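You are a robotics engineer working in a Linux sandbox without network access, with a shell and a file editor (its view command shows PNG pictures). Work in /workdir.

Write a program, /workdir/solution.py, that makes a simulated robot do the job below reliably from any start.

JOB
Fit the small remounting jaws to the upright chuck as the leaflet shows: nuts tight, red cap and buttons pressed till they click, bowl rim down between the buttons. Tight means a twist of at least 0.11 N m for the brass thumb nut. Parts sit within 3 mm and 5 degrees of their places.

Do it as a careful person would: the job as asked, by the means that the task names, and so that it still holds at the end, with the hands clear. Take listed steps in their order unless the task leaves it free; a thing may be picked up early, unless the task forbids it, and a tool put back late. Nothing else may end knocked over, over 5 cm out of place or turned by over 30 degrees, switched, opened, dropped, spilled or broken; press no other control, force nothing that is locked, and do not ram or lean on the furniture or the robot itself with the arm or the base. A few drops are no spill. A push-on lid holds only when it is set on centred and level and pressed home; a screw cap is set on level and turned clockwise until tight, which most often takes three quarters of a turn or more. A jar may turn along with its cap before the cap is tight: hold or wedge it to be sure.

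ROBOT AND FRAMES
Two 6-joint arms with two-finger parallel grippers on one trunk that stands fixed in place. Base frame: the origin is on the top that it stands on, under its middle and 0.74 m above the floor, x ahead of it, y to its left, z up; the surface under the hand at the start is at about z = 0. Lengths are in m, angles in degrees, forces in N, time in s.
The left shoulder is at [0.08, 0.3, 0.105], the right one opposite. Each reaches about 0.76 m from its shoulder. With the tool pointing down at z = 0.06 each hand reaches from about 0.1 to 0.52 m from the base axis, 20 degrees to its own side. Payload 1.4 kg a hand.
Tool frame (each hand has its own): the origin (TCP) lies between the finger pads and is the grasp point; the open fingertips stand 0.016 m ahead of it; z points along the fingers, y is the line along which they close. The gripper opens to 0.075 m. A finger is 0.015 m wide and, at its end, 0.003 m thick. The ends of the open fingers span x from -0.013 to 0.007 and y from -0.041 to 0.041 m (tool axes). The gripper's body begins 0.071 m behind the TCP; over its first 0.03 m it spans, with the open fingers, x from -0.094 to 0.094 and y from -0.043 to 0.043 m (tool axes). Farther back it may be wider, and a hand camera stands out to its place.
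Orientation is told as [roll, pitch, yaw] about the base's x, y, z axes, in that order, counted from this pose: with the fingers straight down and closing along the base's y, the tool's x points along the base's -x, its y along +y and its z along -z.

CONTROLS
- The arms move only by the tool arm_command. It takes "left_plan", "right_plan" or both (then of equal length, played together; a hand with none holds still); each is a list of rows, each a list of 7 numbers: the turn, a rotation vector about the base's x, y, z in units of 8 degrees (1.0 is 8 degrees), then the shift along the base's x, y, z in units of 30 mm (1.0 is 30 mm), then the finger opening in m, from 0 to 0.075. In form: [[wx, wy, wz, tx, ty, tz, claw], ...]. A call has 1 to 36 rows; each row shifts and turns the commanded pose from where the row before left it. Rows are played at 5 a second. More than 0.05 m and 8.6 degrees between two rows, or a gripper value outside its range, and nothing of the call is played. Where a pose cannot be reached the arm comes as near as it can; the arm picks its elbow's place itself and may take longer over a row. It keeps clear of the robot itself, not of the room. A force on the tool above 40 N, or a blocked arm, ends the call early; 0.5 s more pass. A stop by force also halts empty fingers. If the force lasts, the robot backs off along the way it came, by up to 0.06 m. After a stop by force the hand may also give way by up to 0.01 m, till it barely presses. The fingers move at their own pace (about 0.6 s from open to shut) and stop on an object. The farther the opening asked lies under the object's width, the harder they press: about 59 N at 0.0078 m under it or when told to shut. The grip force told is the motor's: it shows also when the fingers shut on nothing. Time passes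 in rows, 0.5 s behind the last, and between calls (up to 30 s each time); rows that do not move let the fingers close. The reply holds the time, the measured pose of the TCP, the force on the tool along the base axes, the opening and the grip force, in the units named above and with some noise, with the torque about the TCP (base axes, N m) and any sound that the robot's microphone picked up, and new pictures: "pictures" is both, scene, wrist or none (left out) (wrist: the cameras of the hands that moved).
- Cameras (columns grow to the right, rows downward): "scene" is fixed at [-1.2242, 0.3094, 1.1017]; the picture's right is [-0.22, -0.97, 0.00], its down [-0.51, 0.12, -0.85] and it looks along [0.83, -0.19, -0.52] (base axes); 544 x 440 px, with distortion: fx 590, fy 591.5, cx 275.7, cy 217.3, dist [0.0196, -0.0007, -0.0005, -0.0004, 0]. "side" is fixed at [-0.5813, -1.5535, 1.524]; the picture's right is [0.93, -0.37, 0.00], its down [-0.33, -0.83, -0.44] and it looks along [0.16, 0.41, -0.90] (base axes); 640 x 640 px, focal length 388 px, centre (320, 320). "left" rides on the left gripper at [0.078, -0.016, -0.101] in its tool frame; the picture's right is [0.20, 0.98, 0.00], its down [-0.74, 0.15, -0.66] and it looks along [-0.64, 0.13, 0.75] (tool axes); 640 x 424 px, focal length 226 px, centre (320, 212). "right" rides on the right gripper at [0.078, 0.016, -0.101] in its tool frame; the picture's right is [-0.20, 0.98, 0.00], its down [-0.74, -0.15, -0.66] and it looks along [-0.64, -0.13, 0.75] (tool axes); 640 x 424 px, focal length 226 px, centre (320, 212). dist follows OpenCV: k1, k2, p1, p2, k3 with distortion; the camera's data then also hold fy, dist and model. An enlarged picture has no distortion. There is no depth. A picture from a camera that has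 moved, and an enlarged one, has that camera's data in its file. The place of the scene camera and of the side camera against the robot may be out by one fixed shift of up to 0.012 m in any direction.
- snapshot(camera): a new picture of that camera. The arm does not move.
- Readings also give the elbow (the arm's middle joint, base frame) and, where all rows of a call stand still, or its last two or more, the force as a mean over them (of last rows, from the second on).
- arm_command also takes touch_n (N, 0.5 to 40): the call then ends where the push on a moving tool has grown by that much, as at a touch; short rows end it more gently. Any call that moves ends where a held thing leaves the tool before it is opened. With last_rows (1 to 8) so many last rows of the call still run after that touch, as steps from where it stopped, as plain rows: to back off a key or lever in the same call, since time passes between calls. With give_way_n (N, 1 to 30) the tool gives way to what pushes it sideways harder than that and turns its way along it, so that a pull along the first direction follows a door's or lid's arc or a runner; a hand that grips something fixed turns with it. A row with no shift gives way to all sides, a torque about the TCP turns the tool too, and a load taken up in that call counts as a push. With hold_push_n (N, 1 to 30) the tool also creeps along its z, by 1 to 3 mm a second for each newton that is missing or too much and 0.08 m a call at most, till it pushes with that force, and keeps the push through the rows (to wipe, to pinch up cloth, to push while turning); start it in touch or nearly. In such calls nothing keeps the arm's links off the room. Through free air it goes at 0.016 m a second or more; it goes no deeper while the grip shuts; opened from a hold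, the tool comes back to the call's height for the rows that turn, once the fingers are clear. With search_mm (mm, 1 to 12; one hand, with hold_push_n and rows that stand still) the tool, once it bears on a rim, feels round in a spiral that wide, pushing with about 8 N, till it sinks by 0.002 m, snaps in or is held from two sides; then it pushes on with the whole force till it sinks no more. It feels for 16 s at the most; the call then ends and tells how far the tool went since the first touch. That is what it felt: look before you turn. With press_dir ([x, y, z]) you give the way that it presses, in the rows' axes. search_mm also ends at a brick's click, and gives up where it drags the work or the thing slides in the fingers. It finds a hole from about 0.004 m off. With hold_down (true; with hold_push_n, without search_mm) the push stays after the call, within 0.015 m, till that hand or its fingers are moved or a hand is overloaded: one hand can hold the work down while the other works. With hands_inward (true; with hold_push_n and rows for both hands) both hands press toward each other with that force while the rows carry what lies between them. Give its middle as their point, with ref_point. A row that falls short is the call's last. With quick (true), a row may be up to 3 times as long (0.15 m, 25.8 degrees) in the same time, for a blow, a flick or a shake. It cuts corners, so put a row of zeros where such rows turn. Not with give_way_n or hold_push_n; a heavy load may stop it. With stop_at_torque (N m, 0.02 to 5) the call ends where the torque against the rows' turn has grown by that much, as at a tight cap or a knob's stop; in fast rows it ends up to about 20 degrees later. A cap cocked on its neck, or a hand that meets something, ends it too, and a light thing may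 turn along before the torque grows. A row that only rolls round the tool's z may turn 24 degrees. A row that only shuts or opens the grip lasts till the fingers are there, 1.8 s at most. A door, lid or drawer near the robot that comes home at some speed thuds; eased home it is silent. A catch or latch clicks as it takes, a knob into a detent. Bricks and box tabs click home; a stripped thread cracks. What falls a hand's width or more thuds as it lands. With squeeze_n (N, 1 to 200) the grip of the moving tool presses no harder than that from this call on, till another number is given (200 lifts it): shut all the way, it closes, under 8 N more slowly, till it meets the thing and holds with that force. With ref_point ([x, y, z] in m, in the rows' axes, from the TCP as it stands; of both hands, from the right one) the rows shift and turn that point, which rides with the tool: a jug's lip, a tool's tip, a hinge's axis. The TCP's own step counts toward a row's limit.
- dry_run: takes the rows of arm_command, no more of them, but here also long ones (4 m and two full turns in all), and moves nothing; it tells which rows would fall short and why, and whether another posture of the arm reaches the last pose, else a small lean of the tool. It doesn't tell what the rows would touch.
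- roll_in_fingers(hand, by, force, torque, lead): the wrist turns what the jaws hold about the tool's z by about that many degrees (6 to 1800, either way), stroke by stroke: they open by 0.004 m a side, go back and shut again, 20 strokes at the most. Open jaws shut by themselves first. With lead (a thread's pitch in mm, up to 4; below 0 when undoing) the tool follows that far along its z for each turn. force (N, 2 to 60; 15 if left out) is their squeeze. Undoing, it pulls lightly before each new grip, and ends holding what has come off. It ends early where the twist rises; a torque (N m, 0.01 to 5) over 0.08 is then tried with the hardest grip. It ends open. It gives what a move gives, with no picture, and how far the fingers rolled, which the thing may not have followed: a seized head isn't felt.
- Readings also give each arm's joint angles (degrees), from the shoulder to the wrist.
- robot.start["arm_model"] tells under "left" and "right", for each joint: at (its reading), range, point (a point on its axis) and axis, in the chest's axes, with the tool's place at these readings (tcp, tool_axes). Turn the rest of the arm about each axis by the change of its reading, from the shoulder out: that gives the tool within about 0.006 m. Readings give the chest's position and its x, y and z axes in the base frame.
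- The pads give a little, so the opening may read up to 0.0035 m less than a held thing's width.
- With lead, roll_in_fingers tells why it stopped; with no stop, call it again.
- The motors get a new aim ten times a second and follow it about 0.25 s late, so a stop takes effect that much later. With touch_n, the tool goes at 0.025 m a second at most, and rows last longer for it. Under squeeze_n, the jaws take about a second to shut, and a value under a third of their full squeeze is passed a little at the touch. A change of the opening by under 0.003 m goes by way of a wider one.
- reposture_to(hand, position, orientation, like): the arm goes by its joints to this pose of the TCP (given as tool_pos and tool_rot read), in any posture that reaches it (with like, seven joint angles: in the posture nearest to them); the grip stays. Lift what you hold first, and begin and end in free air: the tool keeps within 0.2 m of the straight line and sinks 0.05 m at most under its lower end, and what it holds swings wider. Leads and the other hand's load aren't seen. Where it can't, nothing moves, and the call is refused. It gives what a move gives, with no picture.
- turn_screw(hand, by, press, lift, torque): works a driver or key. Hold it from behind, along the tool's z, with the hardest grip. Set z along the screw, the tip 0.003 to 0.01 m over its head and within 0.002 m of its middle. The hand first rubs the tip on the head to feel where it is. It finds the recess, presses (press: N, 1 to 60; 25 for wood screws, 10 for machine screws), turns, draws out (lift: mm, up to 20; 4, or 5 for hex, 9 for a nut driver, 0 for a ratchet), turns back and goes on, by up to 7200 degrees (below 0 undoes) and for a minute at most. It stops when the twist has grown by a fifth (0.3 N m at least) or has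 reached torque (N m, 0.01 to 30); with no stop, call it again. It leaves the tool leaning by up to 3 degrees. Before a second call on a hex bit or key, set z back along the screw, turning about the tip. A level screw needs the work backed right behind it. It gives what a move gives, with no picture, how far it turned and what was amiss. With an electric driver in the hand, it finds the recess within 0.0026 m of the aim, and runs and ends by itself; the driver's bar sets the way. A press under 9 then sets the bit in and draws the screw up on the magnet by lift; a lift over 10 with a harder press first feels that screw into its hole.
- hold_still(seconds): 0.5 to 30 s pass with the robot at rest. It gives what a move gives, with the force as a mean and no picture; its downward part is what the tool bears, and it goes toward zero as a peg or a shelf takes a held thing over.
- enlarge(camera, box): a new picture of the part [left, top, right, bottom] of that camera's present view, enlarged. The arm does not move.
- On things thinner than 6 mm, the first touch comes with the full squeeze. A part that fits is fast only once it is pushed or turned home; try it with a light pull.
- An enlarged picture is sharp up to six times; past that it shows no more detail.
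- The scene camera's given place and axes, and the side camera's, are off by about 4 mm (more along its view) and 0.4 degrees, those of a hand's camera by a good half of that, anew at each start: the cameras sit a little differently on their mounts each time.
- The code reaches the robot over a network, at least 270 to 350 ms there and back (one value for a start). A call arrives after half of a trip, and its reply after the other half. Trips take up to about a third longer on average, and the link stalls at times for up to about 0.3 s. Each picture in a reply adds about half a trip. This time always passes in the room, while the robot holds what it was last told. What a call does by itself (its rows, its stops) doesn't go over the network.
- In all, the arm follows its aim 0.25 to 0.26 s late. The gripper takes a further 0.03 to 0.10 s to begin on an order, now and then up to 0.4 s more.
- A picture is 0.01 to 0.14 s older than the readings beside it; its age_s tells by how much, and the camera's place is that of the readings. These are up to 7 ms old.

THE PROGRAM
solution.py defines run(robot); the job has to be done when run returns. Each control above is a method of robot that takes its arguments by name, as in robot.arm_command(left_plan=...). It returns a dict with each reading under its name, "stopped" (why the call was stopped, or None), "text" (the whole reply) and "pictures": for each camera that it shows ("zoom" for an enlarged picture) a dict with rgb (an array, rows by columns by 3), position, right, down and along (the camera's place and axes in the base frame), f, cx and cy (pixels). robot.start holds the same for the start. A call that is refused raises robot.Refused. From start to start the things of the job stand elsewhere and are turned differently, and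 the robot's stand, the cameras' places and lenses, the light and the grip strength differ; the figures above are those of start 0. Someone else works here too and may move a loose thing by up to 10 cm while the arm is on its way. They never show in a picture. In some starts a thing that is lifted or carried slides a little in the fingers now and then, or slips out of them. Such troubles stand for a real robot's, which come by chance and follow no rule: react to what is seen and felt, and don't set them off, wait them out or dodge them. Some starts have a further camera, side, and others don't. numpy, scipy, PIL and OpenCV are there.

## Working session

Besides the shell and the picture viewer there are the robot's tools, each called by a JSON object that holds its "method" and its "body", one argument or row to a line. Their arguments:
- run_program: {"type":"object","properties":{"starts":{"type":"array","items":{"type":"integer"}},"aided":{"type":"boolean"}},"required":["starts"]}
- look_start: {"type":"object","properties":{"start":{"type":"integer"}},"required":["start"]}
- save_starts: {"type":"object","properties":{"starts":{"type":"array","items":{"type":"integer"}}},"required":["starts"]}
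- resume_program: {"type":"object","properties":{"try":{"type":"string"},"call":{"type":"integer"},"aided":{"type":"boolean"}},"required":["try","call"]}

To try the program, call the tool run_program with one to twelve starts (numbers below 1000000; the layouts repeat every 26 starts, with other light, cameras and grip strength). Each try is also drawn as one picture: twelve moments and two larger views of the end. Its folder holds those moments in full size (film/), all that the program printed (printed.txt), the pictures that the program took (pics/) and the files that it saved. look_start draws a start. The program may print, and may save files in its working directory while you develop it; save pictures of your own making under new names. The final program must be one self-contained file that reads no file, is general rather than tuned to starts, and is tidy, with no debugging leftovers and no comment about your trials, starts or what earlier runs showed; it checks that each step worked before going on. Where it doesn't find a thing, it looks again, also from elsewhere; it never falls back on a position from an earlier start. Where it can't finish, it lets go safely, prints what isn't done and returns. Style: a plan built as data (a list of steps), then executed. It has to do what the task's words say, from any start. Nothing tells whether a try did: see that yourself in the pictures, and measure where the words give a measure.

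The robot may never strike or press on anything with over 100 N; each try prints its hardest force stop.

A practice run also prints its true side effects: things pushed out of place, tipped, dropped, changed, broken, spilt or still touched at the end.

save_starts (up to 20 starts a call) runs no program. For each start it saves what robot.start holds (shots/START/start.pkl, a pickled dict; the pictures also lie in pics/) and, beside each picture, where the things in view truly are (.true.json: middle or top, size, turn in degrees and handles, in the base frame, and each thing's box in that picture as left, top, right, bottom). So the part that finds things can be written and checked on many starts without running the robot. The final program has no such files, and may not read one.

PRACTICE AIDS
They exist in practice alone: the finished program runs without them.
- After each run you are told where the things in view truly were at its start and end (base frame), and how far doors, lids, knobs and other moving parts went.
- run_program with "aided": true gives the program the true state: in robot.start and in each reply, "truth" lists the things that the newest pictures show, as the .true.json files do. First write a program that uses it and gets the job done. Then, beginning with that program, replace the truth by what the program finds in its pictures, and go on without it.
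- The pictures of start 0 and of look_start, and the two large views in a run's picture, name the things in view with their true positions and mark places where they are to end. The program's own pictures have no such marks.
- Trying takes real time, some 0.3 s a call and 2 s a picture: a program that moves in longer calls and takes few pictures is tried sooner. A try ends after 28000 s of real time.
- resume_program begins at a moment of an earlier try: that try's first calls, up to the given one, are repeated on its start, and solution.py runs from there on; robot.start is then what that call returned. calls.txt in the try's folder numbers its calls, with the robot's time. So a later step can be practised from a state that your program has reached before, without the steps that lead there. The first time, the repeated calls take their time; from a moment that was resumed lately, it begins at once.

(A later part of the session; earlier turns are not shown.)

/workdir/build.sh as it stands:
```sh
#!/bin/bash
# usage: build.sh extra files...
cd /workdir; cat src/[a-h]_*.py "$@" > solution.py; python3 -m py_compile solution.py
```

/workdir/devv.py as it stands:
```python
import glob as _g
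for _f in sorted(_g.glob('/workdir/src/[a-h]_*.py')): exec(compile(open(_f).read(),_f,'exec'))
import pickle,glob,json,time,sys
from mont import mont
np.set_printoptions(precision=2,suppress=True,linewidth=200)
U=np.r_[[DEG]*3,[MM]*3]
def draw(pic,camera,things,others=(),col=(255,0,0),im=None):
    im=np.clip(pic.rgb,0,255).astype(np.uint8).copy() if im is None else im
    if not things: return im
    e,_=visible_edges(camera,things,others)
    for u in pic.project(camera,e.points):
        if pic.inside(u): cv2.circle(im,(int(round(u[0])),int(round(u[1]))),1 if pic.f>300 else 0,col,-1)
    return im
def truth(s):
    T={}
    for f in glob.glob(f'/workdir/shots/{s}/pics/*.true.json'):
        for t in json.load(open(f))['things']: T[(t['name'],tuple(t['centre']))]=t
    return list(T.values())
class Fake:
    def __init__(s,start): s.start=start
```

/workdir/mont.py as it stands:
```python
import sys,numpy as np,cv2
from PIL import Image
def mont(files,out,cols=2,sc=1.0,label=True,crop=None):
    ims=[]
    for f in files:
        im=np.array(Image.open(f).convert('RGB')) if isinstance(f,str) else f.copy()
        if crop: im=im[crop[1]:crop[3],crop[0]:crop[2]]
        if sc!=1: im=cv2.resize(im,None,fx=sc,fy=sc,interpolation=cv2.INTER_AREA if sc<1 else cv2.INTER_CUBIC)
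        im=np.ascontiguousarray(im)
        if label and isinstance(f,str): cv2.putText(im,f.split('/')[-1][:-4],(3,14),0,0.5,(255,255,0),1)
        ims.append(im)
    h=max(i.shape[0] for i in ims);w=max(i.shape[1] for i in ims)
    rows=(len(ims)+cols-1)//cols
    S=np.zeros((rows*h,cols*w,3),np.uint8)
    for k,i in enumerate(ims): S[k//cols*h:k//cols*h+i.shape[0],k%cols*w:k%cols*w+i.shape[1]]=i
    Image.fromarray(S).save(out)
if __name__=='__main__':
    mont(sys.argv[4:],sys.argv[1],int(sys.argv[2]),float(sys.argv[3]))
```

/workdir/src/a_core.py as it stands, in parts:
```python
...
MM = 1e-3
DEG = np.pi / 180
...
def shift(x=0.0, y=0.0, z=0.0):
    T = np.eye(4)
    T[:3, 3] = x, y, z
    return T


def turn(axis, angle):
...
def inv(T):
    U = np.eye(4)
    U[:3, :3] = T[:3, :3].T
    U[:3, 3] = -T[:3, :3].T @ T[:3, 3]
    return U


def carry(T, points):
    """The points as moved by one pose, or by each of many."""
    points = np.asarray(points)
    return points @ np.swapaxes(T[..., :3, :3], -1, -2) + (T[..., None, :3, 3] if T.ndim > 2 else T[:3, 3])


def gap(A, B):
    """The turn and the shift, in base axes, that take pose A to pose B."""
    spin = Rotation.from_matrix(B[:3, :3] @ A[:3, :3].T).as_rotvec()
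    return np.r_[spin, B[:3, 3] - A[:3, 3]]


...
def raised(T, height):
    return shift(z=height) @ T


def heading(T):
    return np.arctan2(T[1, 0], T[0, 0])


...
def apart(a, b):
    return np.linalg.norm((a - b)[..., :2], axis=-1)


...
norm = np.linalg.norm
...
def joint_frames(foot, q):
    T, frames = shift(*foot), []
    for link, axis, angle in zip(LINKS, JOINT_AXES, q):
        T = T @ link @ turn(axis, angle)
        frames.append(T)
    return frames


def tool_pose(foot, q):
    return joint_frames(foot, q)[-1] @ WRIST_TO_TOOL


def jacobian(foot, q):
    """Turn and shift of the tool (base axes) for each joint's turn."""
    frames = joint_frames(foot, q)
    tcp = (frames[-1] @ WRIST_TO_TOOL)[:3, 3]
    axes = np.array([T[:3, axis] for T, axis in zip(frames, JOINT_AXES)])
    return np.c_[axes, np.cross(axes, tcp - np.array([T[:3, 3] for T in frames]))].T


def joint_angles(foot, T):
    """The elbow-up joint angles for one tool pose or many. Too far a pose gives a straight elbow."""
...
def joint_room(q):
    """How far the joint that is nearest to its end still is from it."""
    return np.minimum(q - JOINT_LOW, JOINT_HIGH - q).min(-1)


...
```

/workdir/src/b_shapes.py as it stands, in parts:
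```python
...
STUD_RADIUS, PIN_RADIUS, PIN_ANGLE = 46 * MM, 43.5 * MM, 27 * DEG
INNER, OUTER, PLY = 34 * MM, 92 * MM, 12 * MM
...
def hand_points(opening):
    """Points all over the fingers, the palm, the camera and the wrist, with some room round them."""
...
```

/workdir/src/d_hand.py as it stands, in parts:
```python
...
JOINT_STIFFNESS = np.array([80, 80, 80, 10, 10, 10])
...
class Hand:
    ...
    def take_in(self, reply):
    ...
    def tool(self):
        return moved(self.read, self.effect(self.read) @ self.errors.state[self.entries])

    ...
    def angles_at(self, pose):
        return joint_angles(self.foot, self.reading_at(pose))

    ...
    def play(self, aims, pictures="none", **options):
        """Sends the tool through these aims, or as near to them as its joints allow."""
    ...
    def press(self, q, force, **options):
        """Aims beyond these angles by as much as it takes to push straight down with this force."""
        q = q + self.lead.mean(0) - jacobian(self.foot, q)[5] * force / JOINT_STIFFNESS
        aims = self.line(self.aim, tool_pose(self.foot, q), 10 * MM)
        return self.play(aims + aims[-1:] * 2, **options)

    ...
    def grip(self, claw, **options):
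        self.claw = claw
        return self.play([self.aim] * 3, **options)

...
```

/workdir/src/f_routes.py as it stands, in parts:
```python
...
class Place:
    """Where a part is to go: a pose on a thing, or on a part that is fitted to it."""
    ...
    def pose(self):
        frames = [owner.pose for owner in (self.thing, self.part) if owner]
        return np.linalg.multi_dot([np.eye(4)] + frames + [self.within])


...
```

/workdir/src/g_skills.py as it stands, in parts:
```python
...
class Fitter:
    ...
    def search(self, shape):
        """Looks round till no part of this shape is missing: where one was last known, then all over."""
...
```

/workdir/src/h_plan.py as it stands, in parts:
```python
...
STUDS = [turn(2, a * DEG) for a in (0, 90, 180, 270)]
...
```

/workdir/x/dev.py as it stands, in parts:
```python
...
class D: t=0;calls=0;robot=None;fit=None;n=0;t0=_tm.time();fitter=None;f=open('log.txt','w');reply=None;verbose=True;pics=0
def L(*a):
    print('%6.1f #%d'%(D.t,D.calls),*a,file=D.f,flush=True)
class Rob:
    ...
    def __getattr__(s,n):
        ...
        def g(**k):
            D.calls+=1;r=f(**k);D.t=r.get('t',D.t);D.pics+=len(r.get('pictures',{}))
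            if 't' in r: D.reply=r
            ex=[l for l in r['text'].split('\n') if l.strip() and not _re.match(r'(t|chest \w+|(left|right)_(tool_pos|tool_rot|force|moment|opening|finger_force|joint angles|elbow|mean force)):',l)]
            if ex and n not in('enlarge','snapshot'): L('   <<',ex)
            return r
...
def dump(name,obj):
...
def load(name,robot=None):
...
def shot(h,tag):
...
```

{"method": "run_program", "body": {
  "starts": [0]
}}

```text
start 0: the program ran to its end; ended at 103 s after 229 calls; force stops 0; side effects: none; picture: runs/019_start0/film.png
truly, at the start (base frame, m): small plywood quarter middle [0.195, -0.218, 0.006], turned 64.0 degrees; small plywood quarter middle [0.458, -0.229, 0.006], turned -166.0 degrees; small plywood quarter middle [0.37, -0.392, 0.006], turned -125.0 degrees; small plywood quarter middle [0.467, -0.008, 0.006], turned -83.0 degrees; rough ash bowl middle [0.49, 0.256, 0.032], turned -92.0 degrees; red dust cap middle [0.314, 0.051, 0.023], turned -84.0 degrees; brass thumb nut middle [0.254, 0.213, 0.025], turned -84.0 degrees; black jaw button middle [0.296, 0.218, 0.021], turned -84.0 degrees; black jaw button middle [0.338, 0.222, 0.021], turned -84.0 degrees; brass thumb nut middle [0.259, 0.171, 0.025], turned -84.0 degrees; black jaw button middle [0.3, 0.176, 0.021], turned -84.0 degrees; black jaw button middle [0.342, 0.18, 0.021], turned -84.0 degrees; brass thumb nut middle [0.263, 0.13, 0.025], turned -84.0 degrees; black jaw button middle [0.305, 0.134, 0.021], turned -84.0 degrees; black jaw button middle [0.347, 0.139, 0.021], turned -84.0 degrees; brass thumb nut middle [0.268, 0.088, 0.025], turned -84.0 degrees
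truly, at the end (base frame, m): small plywood quarter middle [0.195, -0.218, 0.006], turned 64.0 degrees; small plywood quarter middle [0.458, -0.229, 0.006], turned -166.0 degrees; small plywood quarter middle [0.37, -0.392, 0.006], turned -125.0 degrees; small plywood quarter middle [0.467, -0.008, 0.006], turned -83.0 degrees; rough ash bowl middle [0.49, 0.256, 0.032], turned -92.0 degrees; red dust cap middle [0.314, 0.051, 0.023], turned -84.0 degrees; brass thumb nut middle [0.254, 0.213, 0.025], turned -84.0 degrees; black jaw button middle [0.296, 0.218, 0.021], turned -84.0 degrees; black jaw button middle [0.338, 0.222, 0.021], turned -84.0 degrees; brass thumb nut middle [0.259, 0.171, 0.025], turned -84.0 degrees; black jaw button middle [0.3, 0.176, 0.021], turned -84.0 degrees; black jaw button middle [0.342, 0.18, 0.021], turned -84.0 degrees; brass thumb nut middle [0.263, 0.13, 0.025], turned -84.0 degrees; black jaw button middle [0.305, 0.134, 0.021], turned -84.0 degrees; black jaw button middle [0.347, 0.139, 0.021], turned -84.0 degrees; brass thumb nut middle [0.268, 0.088, 0.025], turned -84.0 degrees
```

```bash
cd /workdir && d=$(ls -d runs/019*); cat $d/log.txt | cut -c1-300 | head; python3 -c "
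import pickle
o=pickle.load(open('$d/dry.pkl','rb'));print(len(o))
for r in o[:6]: print(r[0],r[1],r[-1][:700]);print()
"
```

```text
   5.6 #1    << ["left joints allow a turn about the tool's z of: [110.0, -110.0]"]
   5.6 #1 left [  0.4   -9.72 -45.03 -54.55  -0.43   0.4 ]
  11.4 #2    << ["right joints allow a turn about the tool's z of: [110.0, -110.0]"]
  11.4 #2 right [  0.06  -9.94 -44.72 -54.74  -0.38  -0.11]
  16.3 #3    << ["left joints allow a turn about the tool's z of: [120.0, -120.0]"]
  57.0 #4    << ["left joints allow a turn about the tool's z of: [110.0, -110.0]"]
  61.2 #5    << ["right joints allow a turn about the tool's z of: [120.0, -120.0]"]
 103.2 #6    << ["right joints allow a turn about the tool's z of: [110.0, -110.0]"]
223
left own left hand would fall short: row 22, 23, 24 (row 22: the arm would meet the robot's body; short by 0.013 m and 0.0 degrees; no clear posture reaches the last pose from here)

left other left hand would fall short: row 16, 17, 18, 19, 20, 21, 22, 23, 24 (row 16: the arm would meet the other arm; short by 0.004 m and 0.0 degrees; no clear posture reaches the last pose from here)

left mast left hand would fall short: row 17, 18, 19, 20, 21, 22, 23, 24 (row 17: the arm would meet the robot's body; short by 0.011 m and 0.0 degrees; no clear posture reaches the last pose from here)

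left own left hand would fall short: row 5, 6, 7, 8, 9, 10, 11, 12, 13, 14, 15, 16, 17, 18, 19, 20, 21, 22, 23, 24 (row 5: the arm would meet the robot's body; short by 0.012 m and 0.0 degrees; no clear posture reaches the last pose from here)

left other left hand would fall short: row 16, 17, 18, 19, 20, 21, 22, 23, 24 (row 16: the arm would meet the other arm; short by 0.009 m and 0.0 degrees; no clear posture reaches the last pose from here)

left mast left hand would fall short: row 17, 18, 19, 20, 21, 22, 23, 24 (row 17: the arm would meet the robot's body; short by 0.004 m and 0.0 degrees; no clear posture reaches the last pose from here)
```

```bash
cd /workdir && cat > t4.py <<'EOF'
from devv import *
import re
o=pickle.load(open('runs/019_start0/dry.pkl','rb'))
HP=hand_points(.04)
def seg(P,a,b):
    d=b-a;s=np.clip((P-a)@d/(d@d),0,1);return norm(P-a-s[:,None]*d,axis=1)
res={}
for name,kind,foot,ofoot,oq,T,text in o:
    m=re.search(r'\(row (\d+): ([^;]*); short by ([\d.]+)',text)
    if not m: print(name,kind,'none');continue
    k=int(m[1])-2
    if k<1: continue
    s=1-min(float(m[3])/.01,1)
    P=T[k-1].copy();P[:3,3]+=s*(T[k]-T[k-1])[:3,3]
    pts=carry(P,HP);q=joint_angles(foot,P);fr=joint_frames(foot,q)
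    c={'own':foot,'other':ofoot,'mast':np.zeros(3)}[kind]
    d=apart(pts,c);low=pts[:,2]<.17
    up=seg(pts,fr[1][:3,3],fr[2][:3,3]) if kind=='own' else seg(pts,*[f[:3,3] for f in joint_frames(ofoot,oq)[1:3]])
    res.setdefault((kind,m[2]),[]).append((name[0],round(d[low].min()*1e3) if low.any() else 999,round(d.min()*1e3),round(up.min()*1e3),round(pts[d.argmin(),2]*1e3),round(joint_room(q)/DEG),round(q[2]/DEG),round(q[5]/DEG)))
for k,v in res.items():
    print(k,len(v));print(sorted(v,key=lambda r:-r[2])[:40])
EOF
python3 t4.py
```

```text
left own none
left mast none
left own none
left own none
left own none
left mast none
left own none
left own none
left own none
left own none
right own none
right own none
right own none
right own none
right own none
right own none
('own', "the arm would meet the robot's body") 65
[('l', 224, 224, 203, 166, 14, 17, 91), ('r', 104, 104, 87, 84, 27, 51, 54), ('r', 97, 97, 79, 95, 26, 50, 50), ('l', 95, 95, 77, 88, 6, 56, -108), ('l', 89, 89, 72, 128, 17, 61, -64), ('l', 87, 87, 67, 104, 12, 50, -100), ('l', 84, 84, 66, 91, 26, 52, -44), ('l', 83, 83, 86, 46, 16, 62, -4), ('r', 78, 78, 58, 98, 17, 53, -90), ('r', 77, 77, 59, 122, 9, 49, 101), ('l', 76, 76, 63, 75, 17, 61, 90), ('r', 76, 76, 57, 117, 9, 52, -105), ('r', 76, 76, 64, 77, 18, 60, -72), ('r', 75, 75, 58, 128, 7, 50, -107), ('r', 74, 74, 56, 91, 22, 56, 63), ('l', 73, 73, 57, 121, 16, 50, -69), ('l', 72, 72, 58, 136, 7, 49, 102), ('l', 69, 69, 50, 110, 12, 52, 91), ('l', 69, 69, 51, 121, 14, 50, -78), ('r', 69, 69, 63, 191, 15, 41, -32), ('l', 66, 66, 59, 149, 1, 46, -108), ('r', 66, 66, 56, 147, 19, 59, 78), ('r', 64, 64, 64, 154, 6, 46, -83), ('l', 63, 63, 64, 154, 3, 44, -90), ('r', 62, 62, 54, 139, 12, 47, 55), ('l', 58, 58, 54, 141, 21, 47, -35), ('r', 57, 57, 60, 166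, 4, 42, -46), ('l', 56, 56, 63, 165, 2, 44, -74), ('l', 56, 56, 58, 158, 5, 45, -53), ('r', 56, 56, 58, 162, 5, 43, 47), ('l', 57, 55, 42, 259, 22, 56, -17), ('l', 55, 55, 53, 150, 9, 45, -46), ('l', 70, 52, 66, 179, 1, 39, -66), ('l', 57, 50, 56, 262, 20, 58, 44), ('l', 50, 50, 32, 116, 28, 50, -5), ('r', 50, 50, 43, 113, 27, 51, 32), ('r', 50, 50, 32, 115, 28, 50, 11), ('l', 48, 48, 46, 156, 18, 60, 55), ('l', 47, 47, 30, 119, 30, 48, -5), ('r', 61, 47, 63, 172, 2, 40, 69)]
('other', 'the arm would meet the other arm') 29
[('r', 94, 77, 75, 197, 5, -46, -63), ('l', 75, 75, 71, 129, 6, -38, -57), ('l', 72, 72, 69, 106, 7, -35, -51), ('l', 65, 65, 60, 90, 15, -35, -19), ('l', 70, 65, 60, 170, 4, -49, 48), ('l', 67, 64, 60, 171, 0, -53, 84), ('r', 66, 64, 63, 265, 9, -34, -6), ('l', 62, 61, 58, 178, 15, -38, 61), ('l', 61, 61, 58, 168, 17, -36, 68), ('r', 57, 57, 47, 120, 16, -34, 74), ('l', 50, 50, 42, 156, 4, -51, 11), ('r', 49, 49, 43, 165, 22, -28, 64), ('l', 76, 48, 45, 203, 14, -50, 9), ('l', 65, 46, 41, 187, 36, -24, 9), ('r', 45, 45, 52, 142, 26, -25, -10), ('r', 45, 45, 38, 165, 7, -44, 56), ('l', 80, 44, 46, 240, 25, -31, 43), ('l', 78, 43, 44, 205, 14, -43, -24), ('l', 91, 42, 43, 223, 10, -43, -26), ('l', 61, 42, 38, 255, 39, -25, 1), ('r', 53, 41, 41, 180, 24, -25, 55), ('r', 71, 39, 35, 188, 21, -39, 0), ('l', 60, 36, 30, 184, 23, -42, -26), ('r', 71, 36, 35, 214, 29, -26, -28), ('r', 77, 35, 38, 257, 10, -57, 10), ('r', 66, 34, 35, 217, 43, -15, -23), ('l', 70, 32, 32, 200, 15, -47, -25), ('l', 63, 30, 31, 185, 33, -27, -5), ('l', 53, 29, 29, 214, 51, -16, -7)]
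('mast', "the arm would meet the robot's body") 68
[('l', 52, 52, 191, 76, 25, 15, 12), ('l', 52, 52, 160, 83, 52, 26, -32), ('r', 52, 52, 232, 76, 30, 27, -16), ('r', 51, 51, 186, 72, 27, 14, -8), ('r', 51, 51, 168, 84, 17, 9, -4), ('l', 49, 49, 209, 89, 30, 18, -3), ('l', 42, 42, 199, 77, 47, 31, 9), ('l', 40, 40, 158, 107, 27, 9, -52), ('r', 38, 38, 165, 120, 18, -1, 5), ('r', 37, 37, 140, 108, 8, -2, 27), ('r', 40, 37, 232, 327, 16, 11, -88), ('r', 36, 36, 277, 148, 38, 40, -59), ('r', 35, 35, 243, 164, 8, 10, -46), ('l', 34, 34, 207, 124, 42, 36, -51), ('l', 29, 29, 315, 115, 24, 46, 90), ('l', 76, 29, 214, 175, 9, -2, 78), ('l', 29, 27, 259, 281, 32, 46, 56), ('r', 25, 25, 249, 168, 12, 14, -59), ('r', 25, 25, 258, 98, 39, 39, 68), ('l', 24, 23, 205, 236, 50, 26, 44), ('l', 22, 22, 310, 64, 35, 40, 78), ('l', 20, 20, 252, 161, 20, 18, 64), ('l', 20, 20, 237, 109, 24, 23, -67), ('r', 22, 20, 198, 278, 36, 20, -46), ('l', 31, 19, 230, 191, 44, 34, -28), ('l', 18, 18, 243, 71, 34, 23, 78), ('r', 32, 18, 239, 254, 18, 19, 41), ('l', 17, 17, 218, 127, 44, 34, -54), ('r', 25, 17, 237, 245, 33, 31, 58), ('r', 29, 17, 157, 290, 29, 5, -1), ('r', 17, 17, 216, 128, 14, 9, 73), ('r', 17, 17, 202, 163, 31, 20, 31), ('l', 16, 16, 180, 139, 49, 29, 30), ('r', 16, 16, 196, 115, 32, 20, 67), ('r', 16, 16, 193, 165, 13, -4, -71), ('r', 23, 16, 273, 218, 38, 40, -60), ('l', 15, 15, 203, 108, 42, 36, 15), ('l', 15, 15, 189, 146, 32, 13, -2), ('r', 15, 15, 176, 145, 22, 4, 0), ('r', 15, 15, 244, 152, 39, 33, -41)]
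('other', 'joint 4 at its end (1 is at the shoulder)') 6
[('l', 81, 81, 80, 143, -5, -52, 77), ('l', 65, 63, 61, 303, -5, -56, 89), ('r', 102, 60, 58, 201, -7, -76, 41), ('r', 85, 49, 50, 213, -5, -58, 73), ('r', 99, 48, 48, 217, -2, -53, 43), ('l', 64, 30, 28, 194, -6, -76, -42)]
('other', "the arm would meet the robot's body") 9
[('r', 104, 104, 103, 88, 17, -22, -78), ('l', 102, 102, 95, 106, 2, -42, 58), ('r', 96, 96, 85, 93, 11, -40, -42), ('r', 82, 82, 81, 115, 56, 10, -7), ('r', 81, 81, 80, 119, 3, -39, -89), ('r', 70, 70, 69, 155, 56, 1, 3), ('l', 75, 59, 54, 176, 34, -28, -32), ('r', 59, 59, 62, 89, 10, -39, 5), ('r', 71, 55, 51, 171, 28, -29, 46)]
('own', 'joint 4 at its end (1 is at the shoulder)') 8
[('r', 123, 96, 109, 210, -3, 29, -64), ('l', 94, 72, 84, 199, -3, 34, 86), ('r', 86, 64, 81, 204, -3, 32, 69), ('l', 92, 62, 82, 208, -3, 31, 64), ('r', 71, 54, 67, 186, -2, 39, -81), ('r', 59, 18, 55, 373, -2, 36, -45), ('r', 57, 17, 62, 245, -3, 39, 70), ('r', 80, 17, 29, 225, -3, 32, 9)]
```

```bash
cd /workdir && ls runs/015_start3/*.pkl | head -5; cat > x/e4.py <<'EOF'
def tr(r,name):
    return [(t['centre'],t.get('turn'),{k:v for k,v in t.items() if k not in('name','centre','size','turn','box')}) for t in r.get('truth',[]) if name in t['name'] and t['centre'][2]>.06]
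def run(robot):
    R=Rob(robot);f=load('/workdir/runs/015_start3/lined0052.pkl',R);D.fitter=f;w=f.world;h=w.hands[1]
    c=w.chuck;st=min(STUDS,key=lambda T:apart(carry(c.pose@T,[.046,0,0]),h.tool[:3,3]))
    place=D.place=Place(st@shift(STUD_RADIUS,0,PLY),c)
    L(robot.start.get('truth'))
    spin=turn(2,heading(inv(place.pose)@h.tool@h.held.pose));grip=inv(h.held.pose)
    def at(a,z): return raised(place.pose@spin@turn(2,-a*DEG),z*MM)@grip
    def aim(T,F):
        q=h.angles_at(T);return tool_pose(h.foot,q+h.lead.mean(0)-jacobian(h.foot,q)[5]*F/JOINT_STIFFNESS)
    def log(tag,r):
        P=inv(place.pose@spin)@h.tool@inv(grip)
        L(tag,'off',P[:3,3]/MM,'yaw %.1f'%(heading(P)/DEG),'q6 %.0f'%(h.q[5]/DEG),'M',r['right_moment'],'F',r['right_force'],'op',h.opening,tr(r,'nut'))
    try:
        r=h.press(h.angles_at(at(0,5)),3,pictures='wrist');log('press',r);shot(h,'a')
        a0=0
        for a in range(30,100,30):
            r=h.play([aim(at(b,5),3) for b in np.linspace(a-22.5,a,4)]+[aim(at(a,5),3)],pictures='wrist');log('turn %d'%a,r)
        for k in range(4):
            r=h.grip(.036,pictures='wrist');log('open',r);shot(h,'open')
            z=6-k*.7
            r=h.play([aim(at(b,z),0) for b in np.arange(90,-91,-7.5)]+[aim(at(-90,z),0)]*2);log('back',r)
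            r=h.grip(0,squeeze_n=30,pictures='wrist');log('shut',r)
            for a in range(-45,100,45):
                r=h.play([aim(at(b,z),2) for b in np.linspace(a-37.5,a,6)]+[aim(at(a,z),2)],pictures='wrist');log('turn %d'%a,r)
    except Exception as e: L('EXC',repr(e))
EOF
sed -i "s/|mean force)):',l)\]/|mean force)):|.* joints allow',l)]/" x/dev.py; ./build.sh x/dev.py x/e4.py
```

```text
runs/015_start3/lined0023.pkl
runs/015_start3/lined0052.pkl
runs/015_start3/lined0065.pkl
runs/015_start3/lined0072.pkl
runs/015_start3/lined0085.pkl
```

{"method": "resume_program", "body": {
  "try": "015_start3",
  "call": 52,
  "aided": true
}}

```text
start 3: the program ran to its end; ended at 226 s after 32 calls; force stops 0; side effects: rj nut3 is still touched; picture: runs/020_start3/film.png
truly, at the start (base frame, m): small plywood quarter middle [0.213, -0.364, 0.006], turned 2.0 degrees; small plywood quarter middle [0.17, -0.036, 0.006], turned 151.0 degrees; small plywood quarter middle [0.394, -0.261, 0.006], turned -69.0 degrees; small plywood quarter middle [0.439, 0.074, 0.006], turned -90.0 degrees; rough ash bowl middle [0.551, 0.264, 0.032], turned -109.0 degrees; red dust cap middle [0.317, 0.084, 0.023], turned -81.0 degrees; brass thumb nut middle [0.233, 0.244, 0.025], turned -127.0 degrees; black jaw button middle [0.291, 0.25, 0.021], turned -81.0 degrees; black jaw button middle [0.333, 0.256, 0.021], turned -81.0 degrees; brass thumb nut middle [0.256, 0.202, 0.025], turned -81.0 degrees; black jaw button middle [0.298, 0.208, 0.021], turned -81.0 degrees; black jaw button middle [0.339, 0.215, 0.021], turned -81.0 degrees; brass thumb nut middle [0.262, 0.161, 0.025], turned -81.0 degrees; black jaw button middle [0.304, 0.167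, 0.021], turned -81.0 degrees; black jaw button middle [0.345, 0.173, 0.021], turned -81.0 degrees; brass thumb nut middle [0.269, 0.119, 0.025], turned -81.0 degrees
truly, at the end (base frame, m): small plywood quarter middle [0.213, -0.364, 0.006], turned 2.0 degrees; small plywood quarter middle [0.24, -0.11, 0.078], turned 90.0 degrees; small plywood quarter middle [0.394, -0.261, 0.006], turned -69.0 degrees; small plywood quarter middle [0.439, 0.074, 0.006], turned -90.0 degrees; rough ash bowl middle [0.551, 0.264, 0.032], turned -109.0 degrees; red dust cap middle [0.317, 0.084, 0.023], turned -82.0 degrees; brass thumb nut middle [0.233, 0.244, 0.025], turned -127.0 degrees; black jaw button middle [0.291, 0.25, 0.021], turned -81.0 degrees; black jaw button middle [0.333, 0.256, 0.021], turned -81.0 degrees; brass thumb nut middle [0.256, 0.202, 0.025], turned -81.0 degrees; black jaw button middle [0.298, 0.208, 0.021], turned -81.0 degrees; black jaw button middle [0.339, 0.215, 0.021], turned -81.0 degrees; brass thumb nut middle [0.262, 0.161, 0.025], turned -81.0 degrees; black jaw button middle [0.304, 0.167, 0.021], turned -81.0 degrees; black jaw button middle [0.345, 0.173, 0.021], turned -81.0 degrees; brass thumb nut middle [0.252, -0.11, 0.095], turned -178.0 degrees
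```

```bash
cd /workdir && cat runs/020*/log.txt | cut -c1-400 | head -60
```

```text
   0.0 #0 [{'name': 'small plywood quarter', 'centre': [0.213, -0.364, 0.006], 'size': [0.129, 0.068, 0.012], 'yaw': 2.0, 'tilt': 0, 'foot_top_z': [0.0, 0.012]}, {'name': 'small plywood quarter', 'centre': [0.24, -0.11, 0.078], 'size': [0.129, 0.068, 0.012], 'yaw': 90.0, 'tilt': 4, 'foot_top_z': [0.069, 0.087]}, {'name': 'small plywood quarter', 'centre': [0.394, -0.261, 0.006], 'size': [0.129, 0.
 137.8 #1    << ['head pan, tilt: [-6.6, 56.9]']
 137.8 #1   press 3 F [-0.35, -0.53, 1.54] off [-0.54  0.33  0.62 -0.54  6.2 ]
 137.8 #1 press off [ 0.75 -0.36  6.2 ] yaw -0.1 q6 -1 M [0.03, -0.01, 0.0] F [-0.2, -1.2, 0.7] op 0.0208 [([0.252, -0.11, 0.097], None, {'yaw': -96.0, 'tilt': 0, 'foot_top_z': [0.09, 0.104]})]
 139.9 #2    << ['head pan, tilt: [-6.6, 56.9]']
 139.9 #2 turn 30 off [ 0.68 -0.83  6.08] yaw -29.1 q6 -27 M [0.02, -0.01, 0.04] F [-0.3, -0.2, 3.1] op 0.0207 [([0.252, -0.11, 0.097], None, {'yaw': -125.0, 'tilt': 0, 'foot_top_z': [0.09, 0.104]})]
 141.9 #3    << ['head pan, tilt: [-6.6, 56.9]']
 141.9 #3 turn 60 off [-0.03 -0.7   5.75] yaw -59.0 q6 -54 M [-0.12, -0.04, 0.02] F [1.2, 0.3, 4.7] op 0.0207 [([0.252, -0.11, 0.097], None, {'yaw': -154.0, 'tilt': 0, 'foot_top_z': [0.09, 0.104]})]
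 144.0 #4    << ['head pan, tilt: [-6.6, 56.9]']
 144.0 #4 turn 90 off [-0.23 -0.3   5.56] yaw -89.3 q6 -84 M [-0.08, 0.07, 0.01] F [0.6, 1.3, 4.6] op 0.0207 [([0.252, -0.11, 0.097], None, {'yaw': 176.0, 'tilt': 0, 'foot_top_z': [0.09, 0.104]})]
 146.3 #5    << ['head pan, tilt: [-6.6, 56.9]']
 146.3 #5 open off [-0.6  -0.    5.75] yaw -89.2 q6 -84 M [0.0, 0.0, 0.01] F [-0.6, -0.2, 0.2] op 0.0357 [([0.252, -0.11, 0.097], None, {'yaw': 176.0, 'tilt': 0, 'foot_top_z': [0.09, 0.104]})]
 152.8 #6    << ['head pan, tilt: [-6.6, 56.9]']
 152.8 #6 back off [3.73 3.73 5.47] yaw 89.3 q6 83 M [0.01, -0.01, 0.0] F [0.7, 0.9, 0.5] op 0.0357 [([0.252, -0.11, 0.097], None, {'yaw': 176.0, 'tilt': 0, 'foot_top_z': [0.09, 0.104]})]
 154.9 #7    << ['head pan, tilt: [-6.6, 56.9]']
 154.9 #7 shut off [ 1.64 -0.07  5.38] yaw 89.6 q6 83 M [-0.05, 0.02, 0.0] F [1.4, 1.2, 1.2] op 0.0206 [([0.252, -0.11, 0.097], None, {'yaw': 177.0, 'tilt': 0, 'foot_top_z': [0.09, 0.104]})]
 157.3 #8    << ['head pan, tilt: [-6.6, 56.9]']
 157.3 #8 turn -45 off [ 0.89 -1.46  4.98] yaw 45.9 q6 41 M [0.03, -0.01, 0.02] F [-0.7, -1.5, 0.2] op 0.0206 [([0.252, -0.11, 0.097], None, {'yaw': 134.0, 'tilt': 0, 'foot_top_z': [0.09, 0.104]})]
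 159.8 #9    << ['head pan, tilt: [-6.6, 56.9]']
 159.8 #9 turn 0 off [-0.09 -2.04  4.87] yaw 0.7 q6 0 M [0.06, -0.06, -0.03] F [-2.2, -2.4, -0.3] op 0.0206 [([0.252, -0.11, 0.097], None, {'yaw': 89.0, 'tilt': 0, 'foot_top_z': [0.089, 0.104]})]
 162.3 #10    << ['head pan, tilt: [-6.6, 56.9]']
 162.3 #10 turn 45 off [-1.21 -1.24  5.13] yaw -43.7 q6 -40 M [0.02, 0.11, 0.04] F [0.9, 1.4, 1.3] op 0.0206 [([0.252, -0.11, 0.096], None, {'yaw': 45.0, 'tilt': 0, 'foot_top_z': [0.089, 0.103]})]
 164.7 #11    << ['head pan, tilt: [-6.6, 56.9]']
 164.7 #11 turn 90 off [-1.39  0.04  4.83] yaw -88.9 q6 -83 M [0.06, -0.04, 0.07] F [0.1, 0.8, 1.9] op 0.0206 [([0.252, -0.11, 0.096], None, {'yaw': 0.0, 'tilt': 0, 'foot_top_z': [0.089, 0.103]})]
 166.6 #12    << ['head pan, tilt: [-6.6, 56.9]']
 166.6 #12 open off [-1.23 -0.23  4.64] yaw -89.0 q6 -83 M [0.01, 0.06, 0.04] F [0.5, 1.8, 0.8] op 0.0356 [([0.252, -0.11, 0.096], None, {'yaw': 0.0, 'tilt': 0, 'foot_top_z': [0.089, 0.103]})]
 173.2 #13    << ['head pan, tilt: [-6.6, 56.9]']
 173.2 #13 back off [3.19 2.8  4.91] yaw 89.4 q6 83 M [0.03, -0.04, -0.03] F [0.8, -0.4, 0.5] op 0.0356 [([0.252, -0.11, 0.096], None, {'yaw': 0.0, 'tilt': 0, 'foot_top_z': [0.089, 0.103]})]
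 175.4 #14    << ['head pan, tilt: [-6.6, 56.9]']
 175.4 #14 shut off [ 1.59 -0.18  4.5 ] yaw 89.6 q6 83 M [0.03, -0.06, -0.03] F [1.2, -0.2, -0.1] op 0.0206 [([0.252, -0.11, 0.096], None, {'yaw': 0.0, 'tilt': 0, 'foot_top_z': [0.089, 0.103]})]
 177.9 #15    << ['head pan, tilt: [-6.6, 56.9]']
 177.9 #15 turn -45 off [ 1.12 -1.38  4.18] yaw 46.1 q6 42 M [0.04, 0.14, 0.01] F [0.1, -1.2, -1.6] op 0.0206 [([0.252, -0.11, 0.096], None, {'yaw': -43.0, 'tilt': 0, 'foot_top_z': [0.089, 0.103]})]
 180.3 #16    << ['head pan, tilt: [-6.6, 56.9]']
 180.3 #16 turn 0 off [ 0.19 -1.84  4.08] yaw 1.0 q6 0 M [-0.03, -0.11, 0.03] F [-1.9, -0.6, 1.0] op 0.0206 [([0.252, -0.11, 0.096], None, {'yaw': -88.0, 'tilt': 0, 'foot_top_z': [0.089, 0.103]})]
 182.8 #17    << ['head pan, tilt: [-6.6, 56.9]']
 182.8 #17 turn 45 off [-1.03 -1.29  3.94] yaw -43.8 q6 -40 M [0.23, -0.01, 0.05] F [-0.6, -0.1, 0.4] op 0.0206 [([0.252, -0.11, 0.096], None, {'yaw': -133.0, 'tilt': 0, 'foot_top_z': [0.089, 0.103]})]
 185.3 #18    << ['head pan, tilt: [-6.6, 56.9]']
 185.3 #18 turn 90 off [-1.   -0.2   3.64] yaw -88.9 q6 -83 M [0.1, -0.09, 0.03] F [-0.5, 0.6, 0.1] op 0.0206 [([0.252, -0.11, 0.096], None, {'yaw': -178.0, 'tilt': 0, 'foot_top_z': [0.089, 0.103]})]
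 187.2 #19    << ['head pan, tilt: [-6.6, 56.9]']
 187.2 #19 open off [-1.3  -1.32  2.46] yaw -89.3 q6 -83 M [0.03, 0.03, 0.04] F [0.1, 0.4, -0.1] op 0.0357 [([0.252, -0.11, 0.096], None, {'yaw': -178.0, 'tilt': 0, 'foot_top_z': [0.089, 0.103]})]
 193.7 #20    << ['head pan, tilt: [-6.6, 56.9]']
 193.7 #20 back off [4.31 5.16 4.21] yaw 89.4 q6 83 M [0.01, -0.04, -0.05] F [1.4, 0.6, -1.0] op 0.0357 [([0.252, -0.11, 0.096], None, {'yaw': -178.0, 'tilt': 0, 'foot_top_z': [0.089, 0.103]})]
 195.7 #21    << ['head pan, tilt: [-6.6, 56.9]']
 195.7 #21 shut off [ 1.33 -0.13  3.88] yaw 89.3 q6 83 M [0.06, -0.07, -0.01] F [0.0, 0.2, 0.7] op 0.0206 [([0.252, -0.11, 0.096], None, {'yaw': -179.0, 'tilt': 0, 'foot_top_z': [0.089, 0.103]})]
 198.2 #22    << ['head pan, tilt: [-6.6, 56.9]']
 198.2 #22 turn -45 off [ 0.77 -1.15  3.57] yaw 46.0 q6 41 M [0.11, 0.12, 0.04] F [-0.4, -2.0, 0.2] op 0.0205 [([0.252, -0.11, 0.096], None, {'yaw': 138.0, 'tilt': 0, 'foot_top_z': [0.089, 0.103]})]
 200.7 #23    << ['head pan, tilt: [-6.6, 56.9]']
 200.7 #23 turn 0 off [ 0.12 -1.63  3.38] yaw 0.8 q6 0 M [0.04, -0.08, 0.05] F [-1.5, -1.7, -0.7] op 0.0205 [([0.252, -0.11, 0.096], None, {'yaw': 92.0, 'tilt': 0, 'foot_top_z': [0.089, 0.103]})]
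 203.1 #24    << ['head pan, tilt: [-6.6, 56.9]']
 203.1 #24 turn 45 off [-0.63 -1.05  3.43] yaw -44.1 q6 -40 M [0.05, -0.07, 0.04] F [1.2, 0.8, 1.8] op 0.0205 [([0.252, -0.11, 0.095], None, {'yaw': 47.0, 'tilt': 0, 'foot_top_z': [0.088, 0.102]})]
 205.6 #25    << ['head pan, tilt: [-6.6, 56.9]']
 205.6 #25 turn 90 off [-1.21 -0.2   2.92] yaw -88.8 q6 -83 M [-0.04, 0.04, 0.05] F [0.1, 1.9, 2.4] op 0.0205 [([0.252, -0.11, 0.095], None, {'yaw': 2.0, 'tilt': 0, 'foot_top_z': [0.088, 0.102]})]
 207.4 #26    << ['head pan, tilt: [-6.6, 56.9]']
 207.4 #26 open off [-0.96 -1.36  1.58] yaw -89.8 q6 -84 M [-0.01, 0.06, 0.02] F [0.7, 2.0, 1.3] op 0.0356 [([0.252, -0.11, 0.095], None, {'yaw': 2.0, 'tilt': 0, 'foot_top_z': [0.088, 0.102]})]
 213.9 #27    << ['head pan, tilt: [-6.6, 56.9]']
 213.9 #27 back off [3.64 4.75 4.06] yaw 89.3 q6 83 M [0.02, -0.06, -0.01] F [1.7, 1.8, 1.0] op 0.0356 [([0.252, -0.11, 0.095], None, {'yaw': 2.0, 'tilt': 0, 'foot_top_z': [0.088, 0.102]})]
 216.1 #28    << ['head pan, tilt: [-6.6, 56.9]']
 216.1 #28 shut off [1.1  0.28 3.9 ] yaw 89.5 q6 83 M [-0.02, 0.02, -0.01] F [1.8, 0.7, 0.5] op 0.0206 [([0.252, -0.11, 0.095], None, {'yaw': 1.0, 'tilt': 0, 'foot_top_z': [0.088, 0.102]})]
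 218.6 #29    << ['head pan, tilt: [-6.6, 56.9]']
 218.6 #29 turn -45 off [ 1.17 -0.92  3.48] yaw 46.0 q6 41 M [0.02, 0.0, 0.05] F [-0.6, -2.1, -0.3] op 0.0205 [([0.252, -0.11, 0.095], None, {'yaw': -42.0, 'tilt': 0, 'foot_top_z': [0.088, 0.102]})]
```

```bash
cd /workdir && cat > x/e4.py <<'EOF'
def tr(r,name):
    return [(t['centre'][2],t['yaw'],t['tilt']) for t in r.get('truth',[]) if name in t['name'] and t['centre'][2]>.06]
def run(robot):
    R=Rob(robot);f=load('/workdir/runs/015_start3/lined0052.pkl',R);D.fitter=f;w=f.world;h=w.hands[1]
    c=w.chuck;st=min(STUDS,key=lambda T:apart(carry(c.pose@T,[.046,0,0]),h.tool[:3,3]))
    place=D.place=Place(st@shift(STUD_RADIUS,0,PLY),c)
    spin=turn(2,heading(inv(place.pose)@h.tool@h.held.pose));grip=inv(h.held.pose)
    def at(a,z): return raised(place.pose@spin@turn(2,-a*DEG),z*MM)@grip
    def aim(T,F):
        q=h.angles_at(T);return tool_pose(h.foot,q+h.lead.mean(0)-jacobian(h.foot,q)[5]*F/JOINT_STIFFNESS)
    def log(tag,r):
        P=inv(place.pose@spin)@h.tool@inv(grip)
        L(tag,'off',P[:3,3]/MM,'yaw %.1f'%(heading(P)/DEG),'lag',(joint_angles(h.foot,h.aim)-h.q)/DEG,'M',r['right_moment'],'F',r['right_force'],'op',h.opening,r['right_finger_force'],tr(r,'nut'),tr(r,'quarter'))
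    def send(steps,**k):
        rows=[]
        for A,cl in steps:
            s,h.aim=gap(h.aim,A),A;rows.append([float(v) for v in np.r_[s[:3]/(8*DEG),s[3:]/.03,cl]])
        h.claw=cl
        r=h.take_in(R.arm_command(right_plan=rows,**k))
        if r['stopped']: h.aim=h.read
        return r
    try:
        r=h.press(h.angles_at(at(0,5)),3);log('press',r)
        r=h.play([aim(at(b,5),3) for b in np.linspace(7.5,112,15)]);log('turn',r)
        z=5.7;A=np.linspace(-112,112,11)
        for k in range(13):
            back=[(h.aim,.042)]+[(aim(at(a,z),0),.042) for a in A[::-1][1:]];e=back[-1][0]
            if k<2:
                r=send(back+[(e,.042)],quick=True);log('back',r);back=[]
            else: back+=[(e,.042)]
            z=max(z-.62,0)
            fw=[(e,0)]+[(aim(at(a,z),1),0) for a in A[1:]]
            r=send(back+fw+fw[-1:],quick=True,squeeze_n=10,pictures='wrist');log('stroke %d'%k,r)
        dump('seated.pkl',f);L('dumped')
        for sq in (10,15,20,30,45,200):
            back=[(h.aim,.042)]+[(aim(at(a,z),0),.042) for a in np.linspace(112,-20,7)[1:]];e=back[-1][0]
            r=send(back+[(e,.042),(e,0),(e,0),(e,0)],quick=True,squeeze_n=sq);log('shut %d'%sq,r)
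            for a in (-18,-16,-14,-10,0):
                r=send([(aim(at(a,z),0),0)]*3,quick=True,pictures='wrist' if a==0 else 'none');log('  turn %d'%a,r)
            r=send([(h.aim,.042)]+[(aim(at(a,z),0),.042) for a in np.linspace(0,112,6)[1:]],quick=True)
    except Exception as e: L('EXC',repr(e))
EOF
sed -i "s/|.\* joints allow',l)\]/|.* joints allow|head pan',l)]/" x/dev.py; ./build.sh x/dev.py x/e4.py
```

```text
(no output)
```

{"method": "resume_program", "body": {
  "try": "015_start3",
  "call": 52,
  "aided": true
}}

```text
start 3: the program ran to its end; ended at 325 s after 59 calls; force stops 0; side effects: none; picture: runs/021_start3/film.png
truly, at the start (base frame, m): small plywood quarter middle [0.213, -0.364, 0.006], turned 2.0 degrees; small plywood quarter middle [0.17, -0.036, 0.006], turned 151.0 degrees; small plywood quarter middle [0.394, -0.261, 0.006], turned -69.0 degrees; small plywood quarter middle [0.439, 0.074, 0.006], turned -90.0 degrees; rough ash bowl middle [0.551, 0.264, 0.032], turned -109.0 degrees; red dust cap middle [0.317, 0.084, 0.023], turned -81.0 degrees; brass thumb nut middle [0.233, 0.244, 0.025], turned -127.0 degrees; black jaw button middle [0.291, 0.25, 0.021], turned -81.0 degrees; black jaw button middle [0.333, 0.256, 0.021], turned -81.0 degrees; brass thumb nut middle [0.256, 0.202, 0.025], turned -81.0 degrees; black jaw button middle [0.298, 0.208, 0.021], turned -81.0 degrees; black jaw button middle [0.339, 0.215, 0.021], turned -81.0 degrees; brass thumb nut middle [0.262, 0.161, 0.025], turned -81.0 degrees; black jaw button middle [0.304, 0.167, 0.021], turned -81.0 degrees; black jaw button middle [0.345, 0.173, 0.021], turned -81.0 degrees; brass thumb nut middle [0.269,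 0.119, 0.025], turned -81.0 degrees
truly, at the end (base frame, m): small plywood quarter middle [0.213, -0.364, 0.006], turned 2.0 degrees; small plywood quarter middle [0.24, -0.11, 0.078], turned 90.0 degrees; small plywood quarter middle [0.394, -0.261, 0.006], turned -69.0 degrees; small plywood quarter middle [0.439, 0.074, 0.006], turned -90.0 degrees; rough ash bowl middle [0.551, 0.264, 0.032], turned -109.0 degrees; red dust cap middle [0.317, 0.084, 0.023], turned -82.0 degrees; brass thumb nut middle [0.233, 0.244, 0.025], turned -127.0 degrees; black jaw button middle [0.291, 0.25, 0.021], turned -81.0 degrees; black jaw button middle [0.333, 0.256, 0.021], turned -81.0 degrees; brass thumb nut middle [0.256, 0.202, 0.025], turned -81.0 degrees; black jaw button middle [0.298, 0.208, 0.021], turned -81.0 degrees; black jaw button middle [0.339, 0.215, 0.021], turned -81.0 degrees; brass thumb nut middle [0.262, 0.161, 0.025], turned -81.0 degrees; black jaw button middle [0.304, 0.167, 0.021], turned -81.0 degrees; black jaw button middle [0.345, 0.173, 0.021], turned -81.0 degrees; brass thumb nut middle [0.252, -0.11, 0.091], turned -141.0 degrees
```

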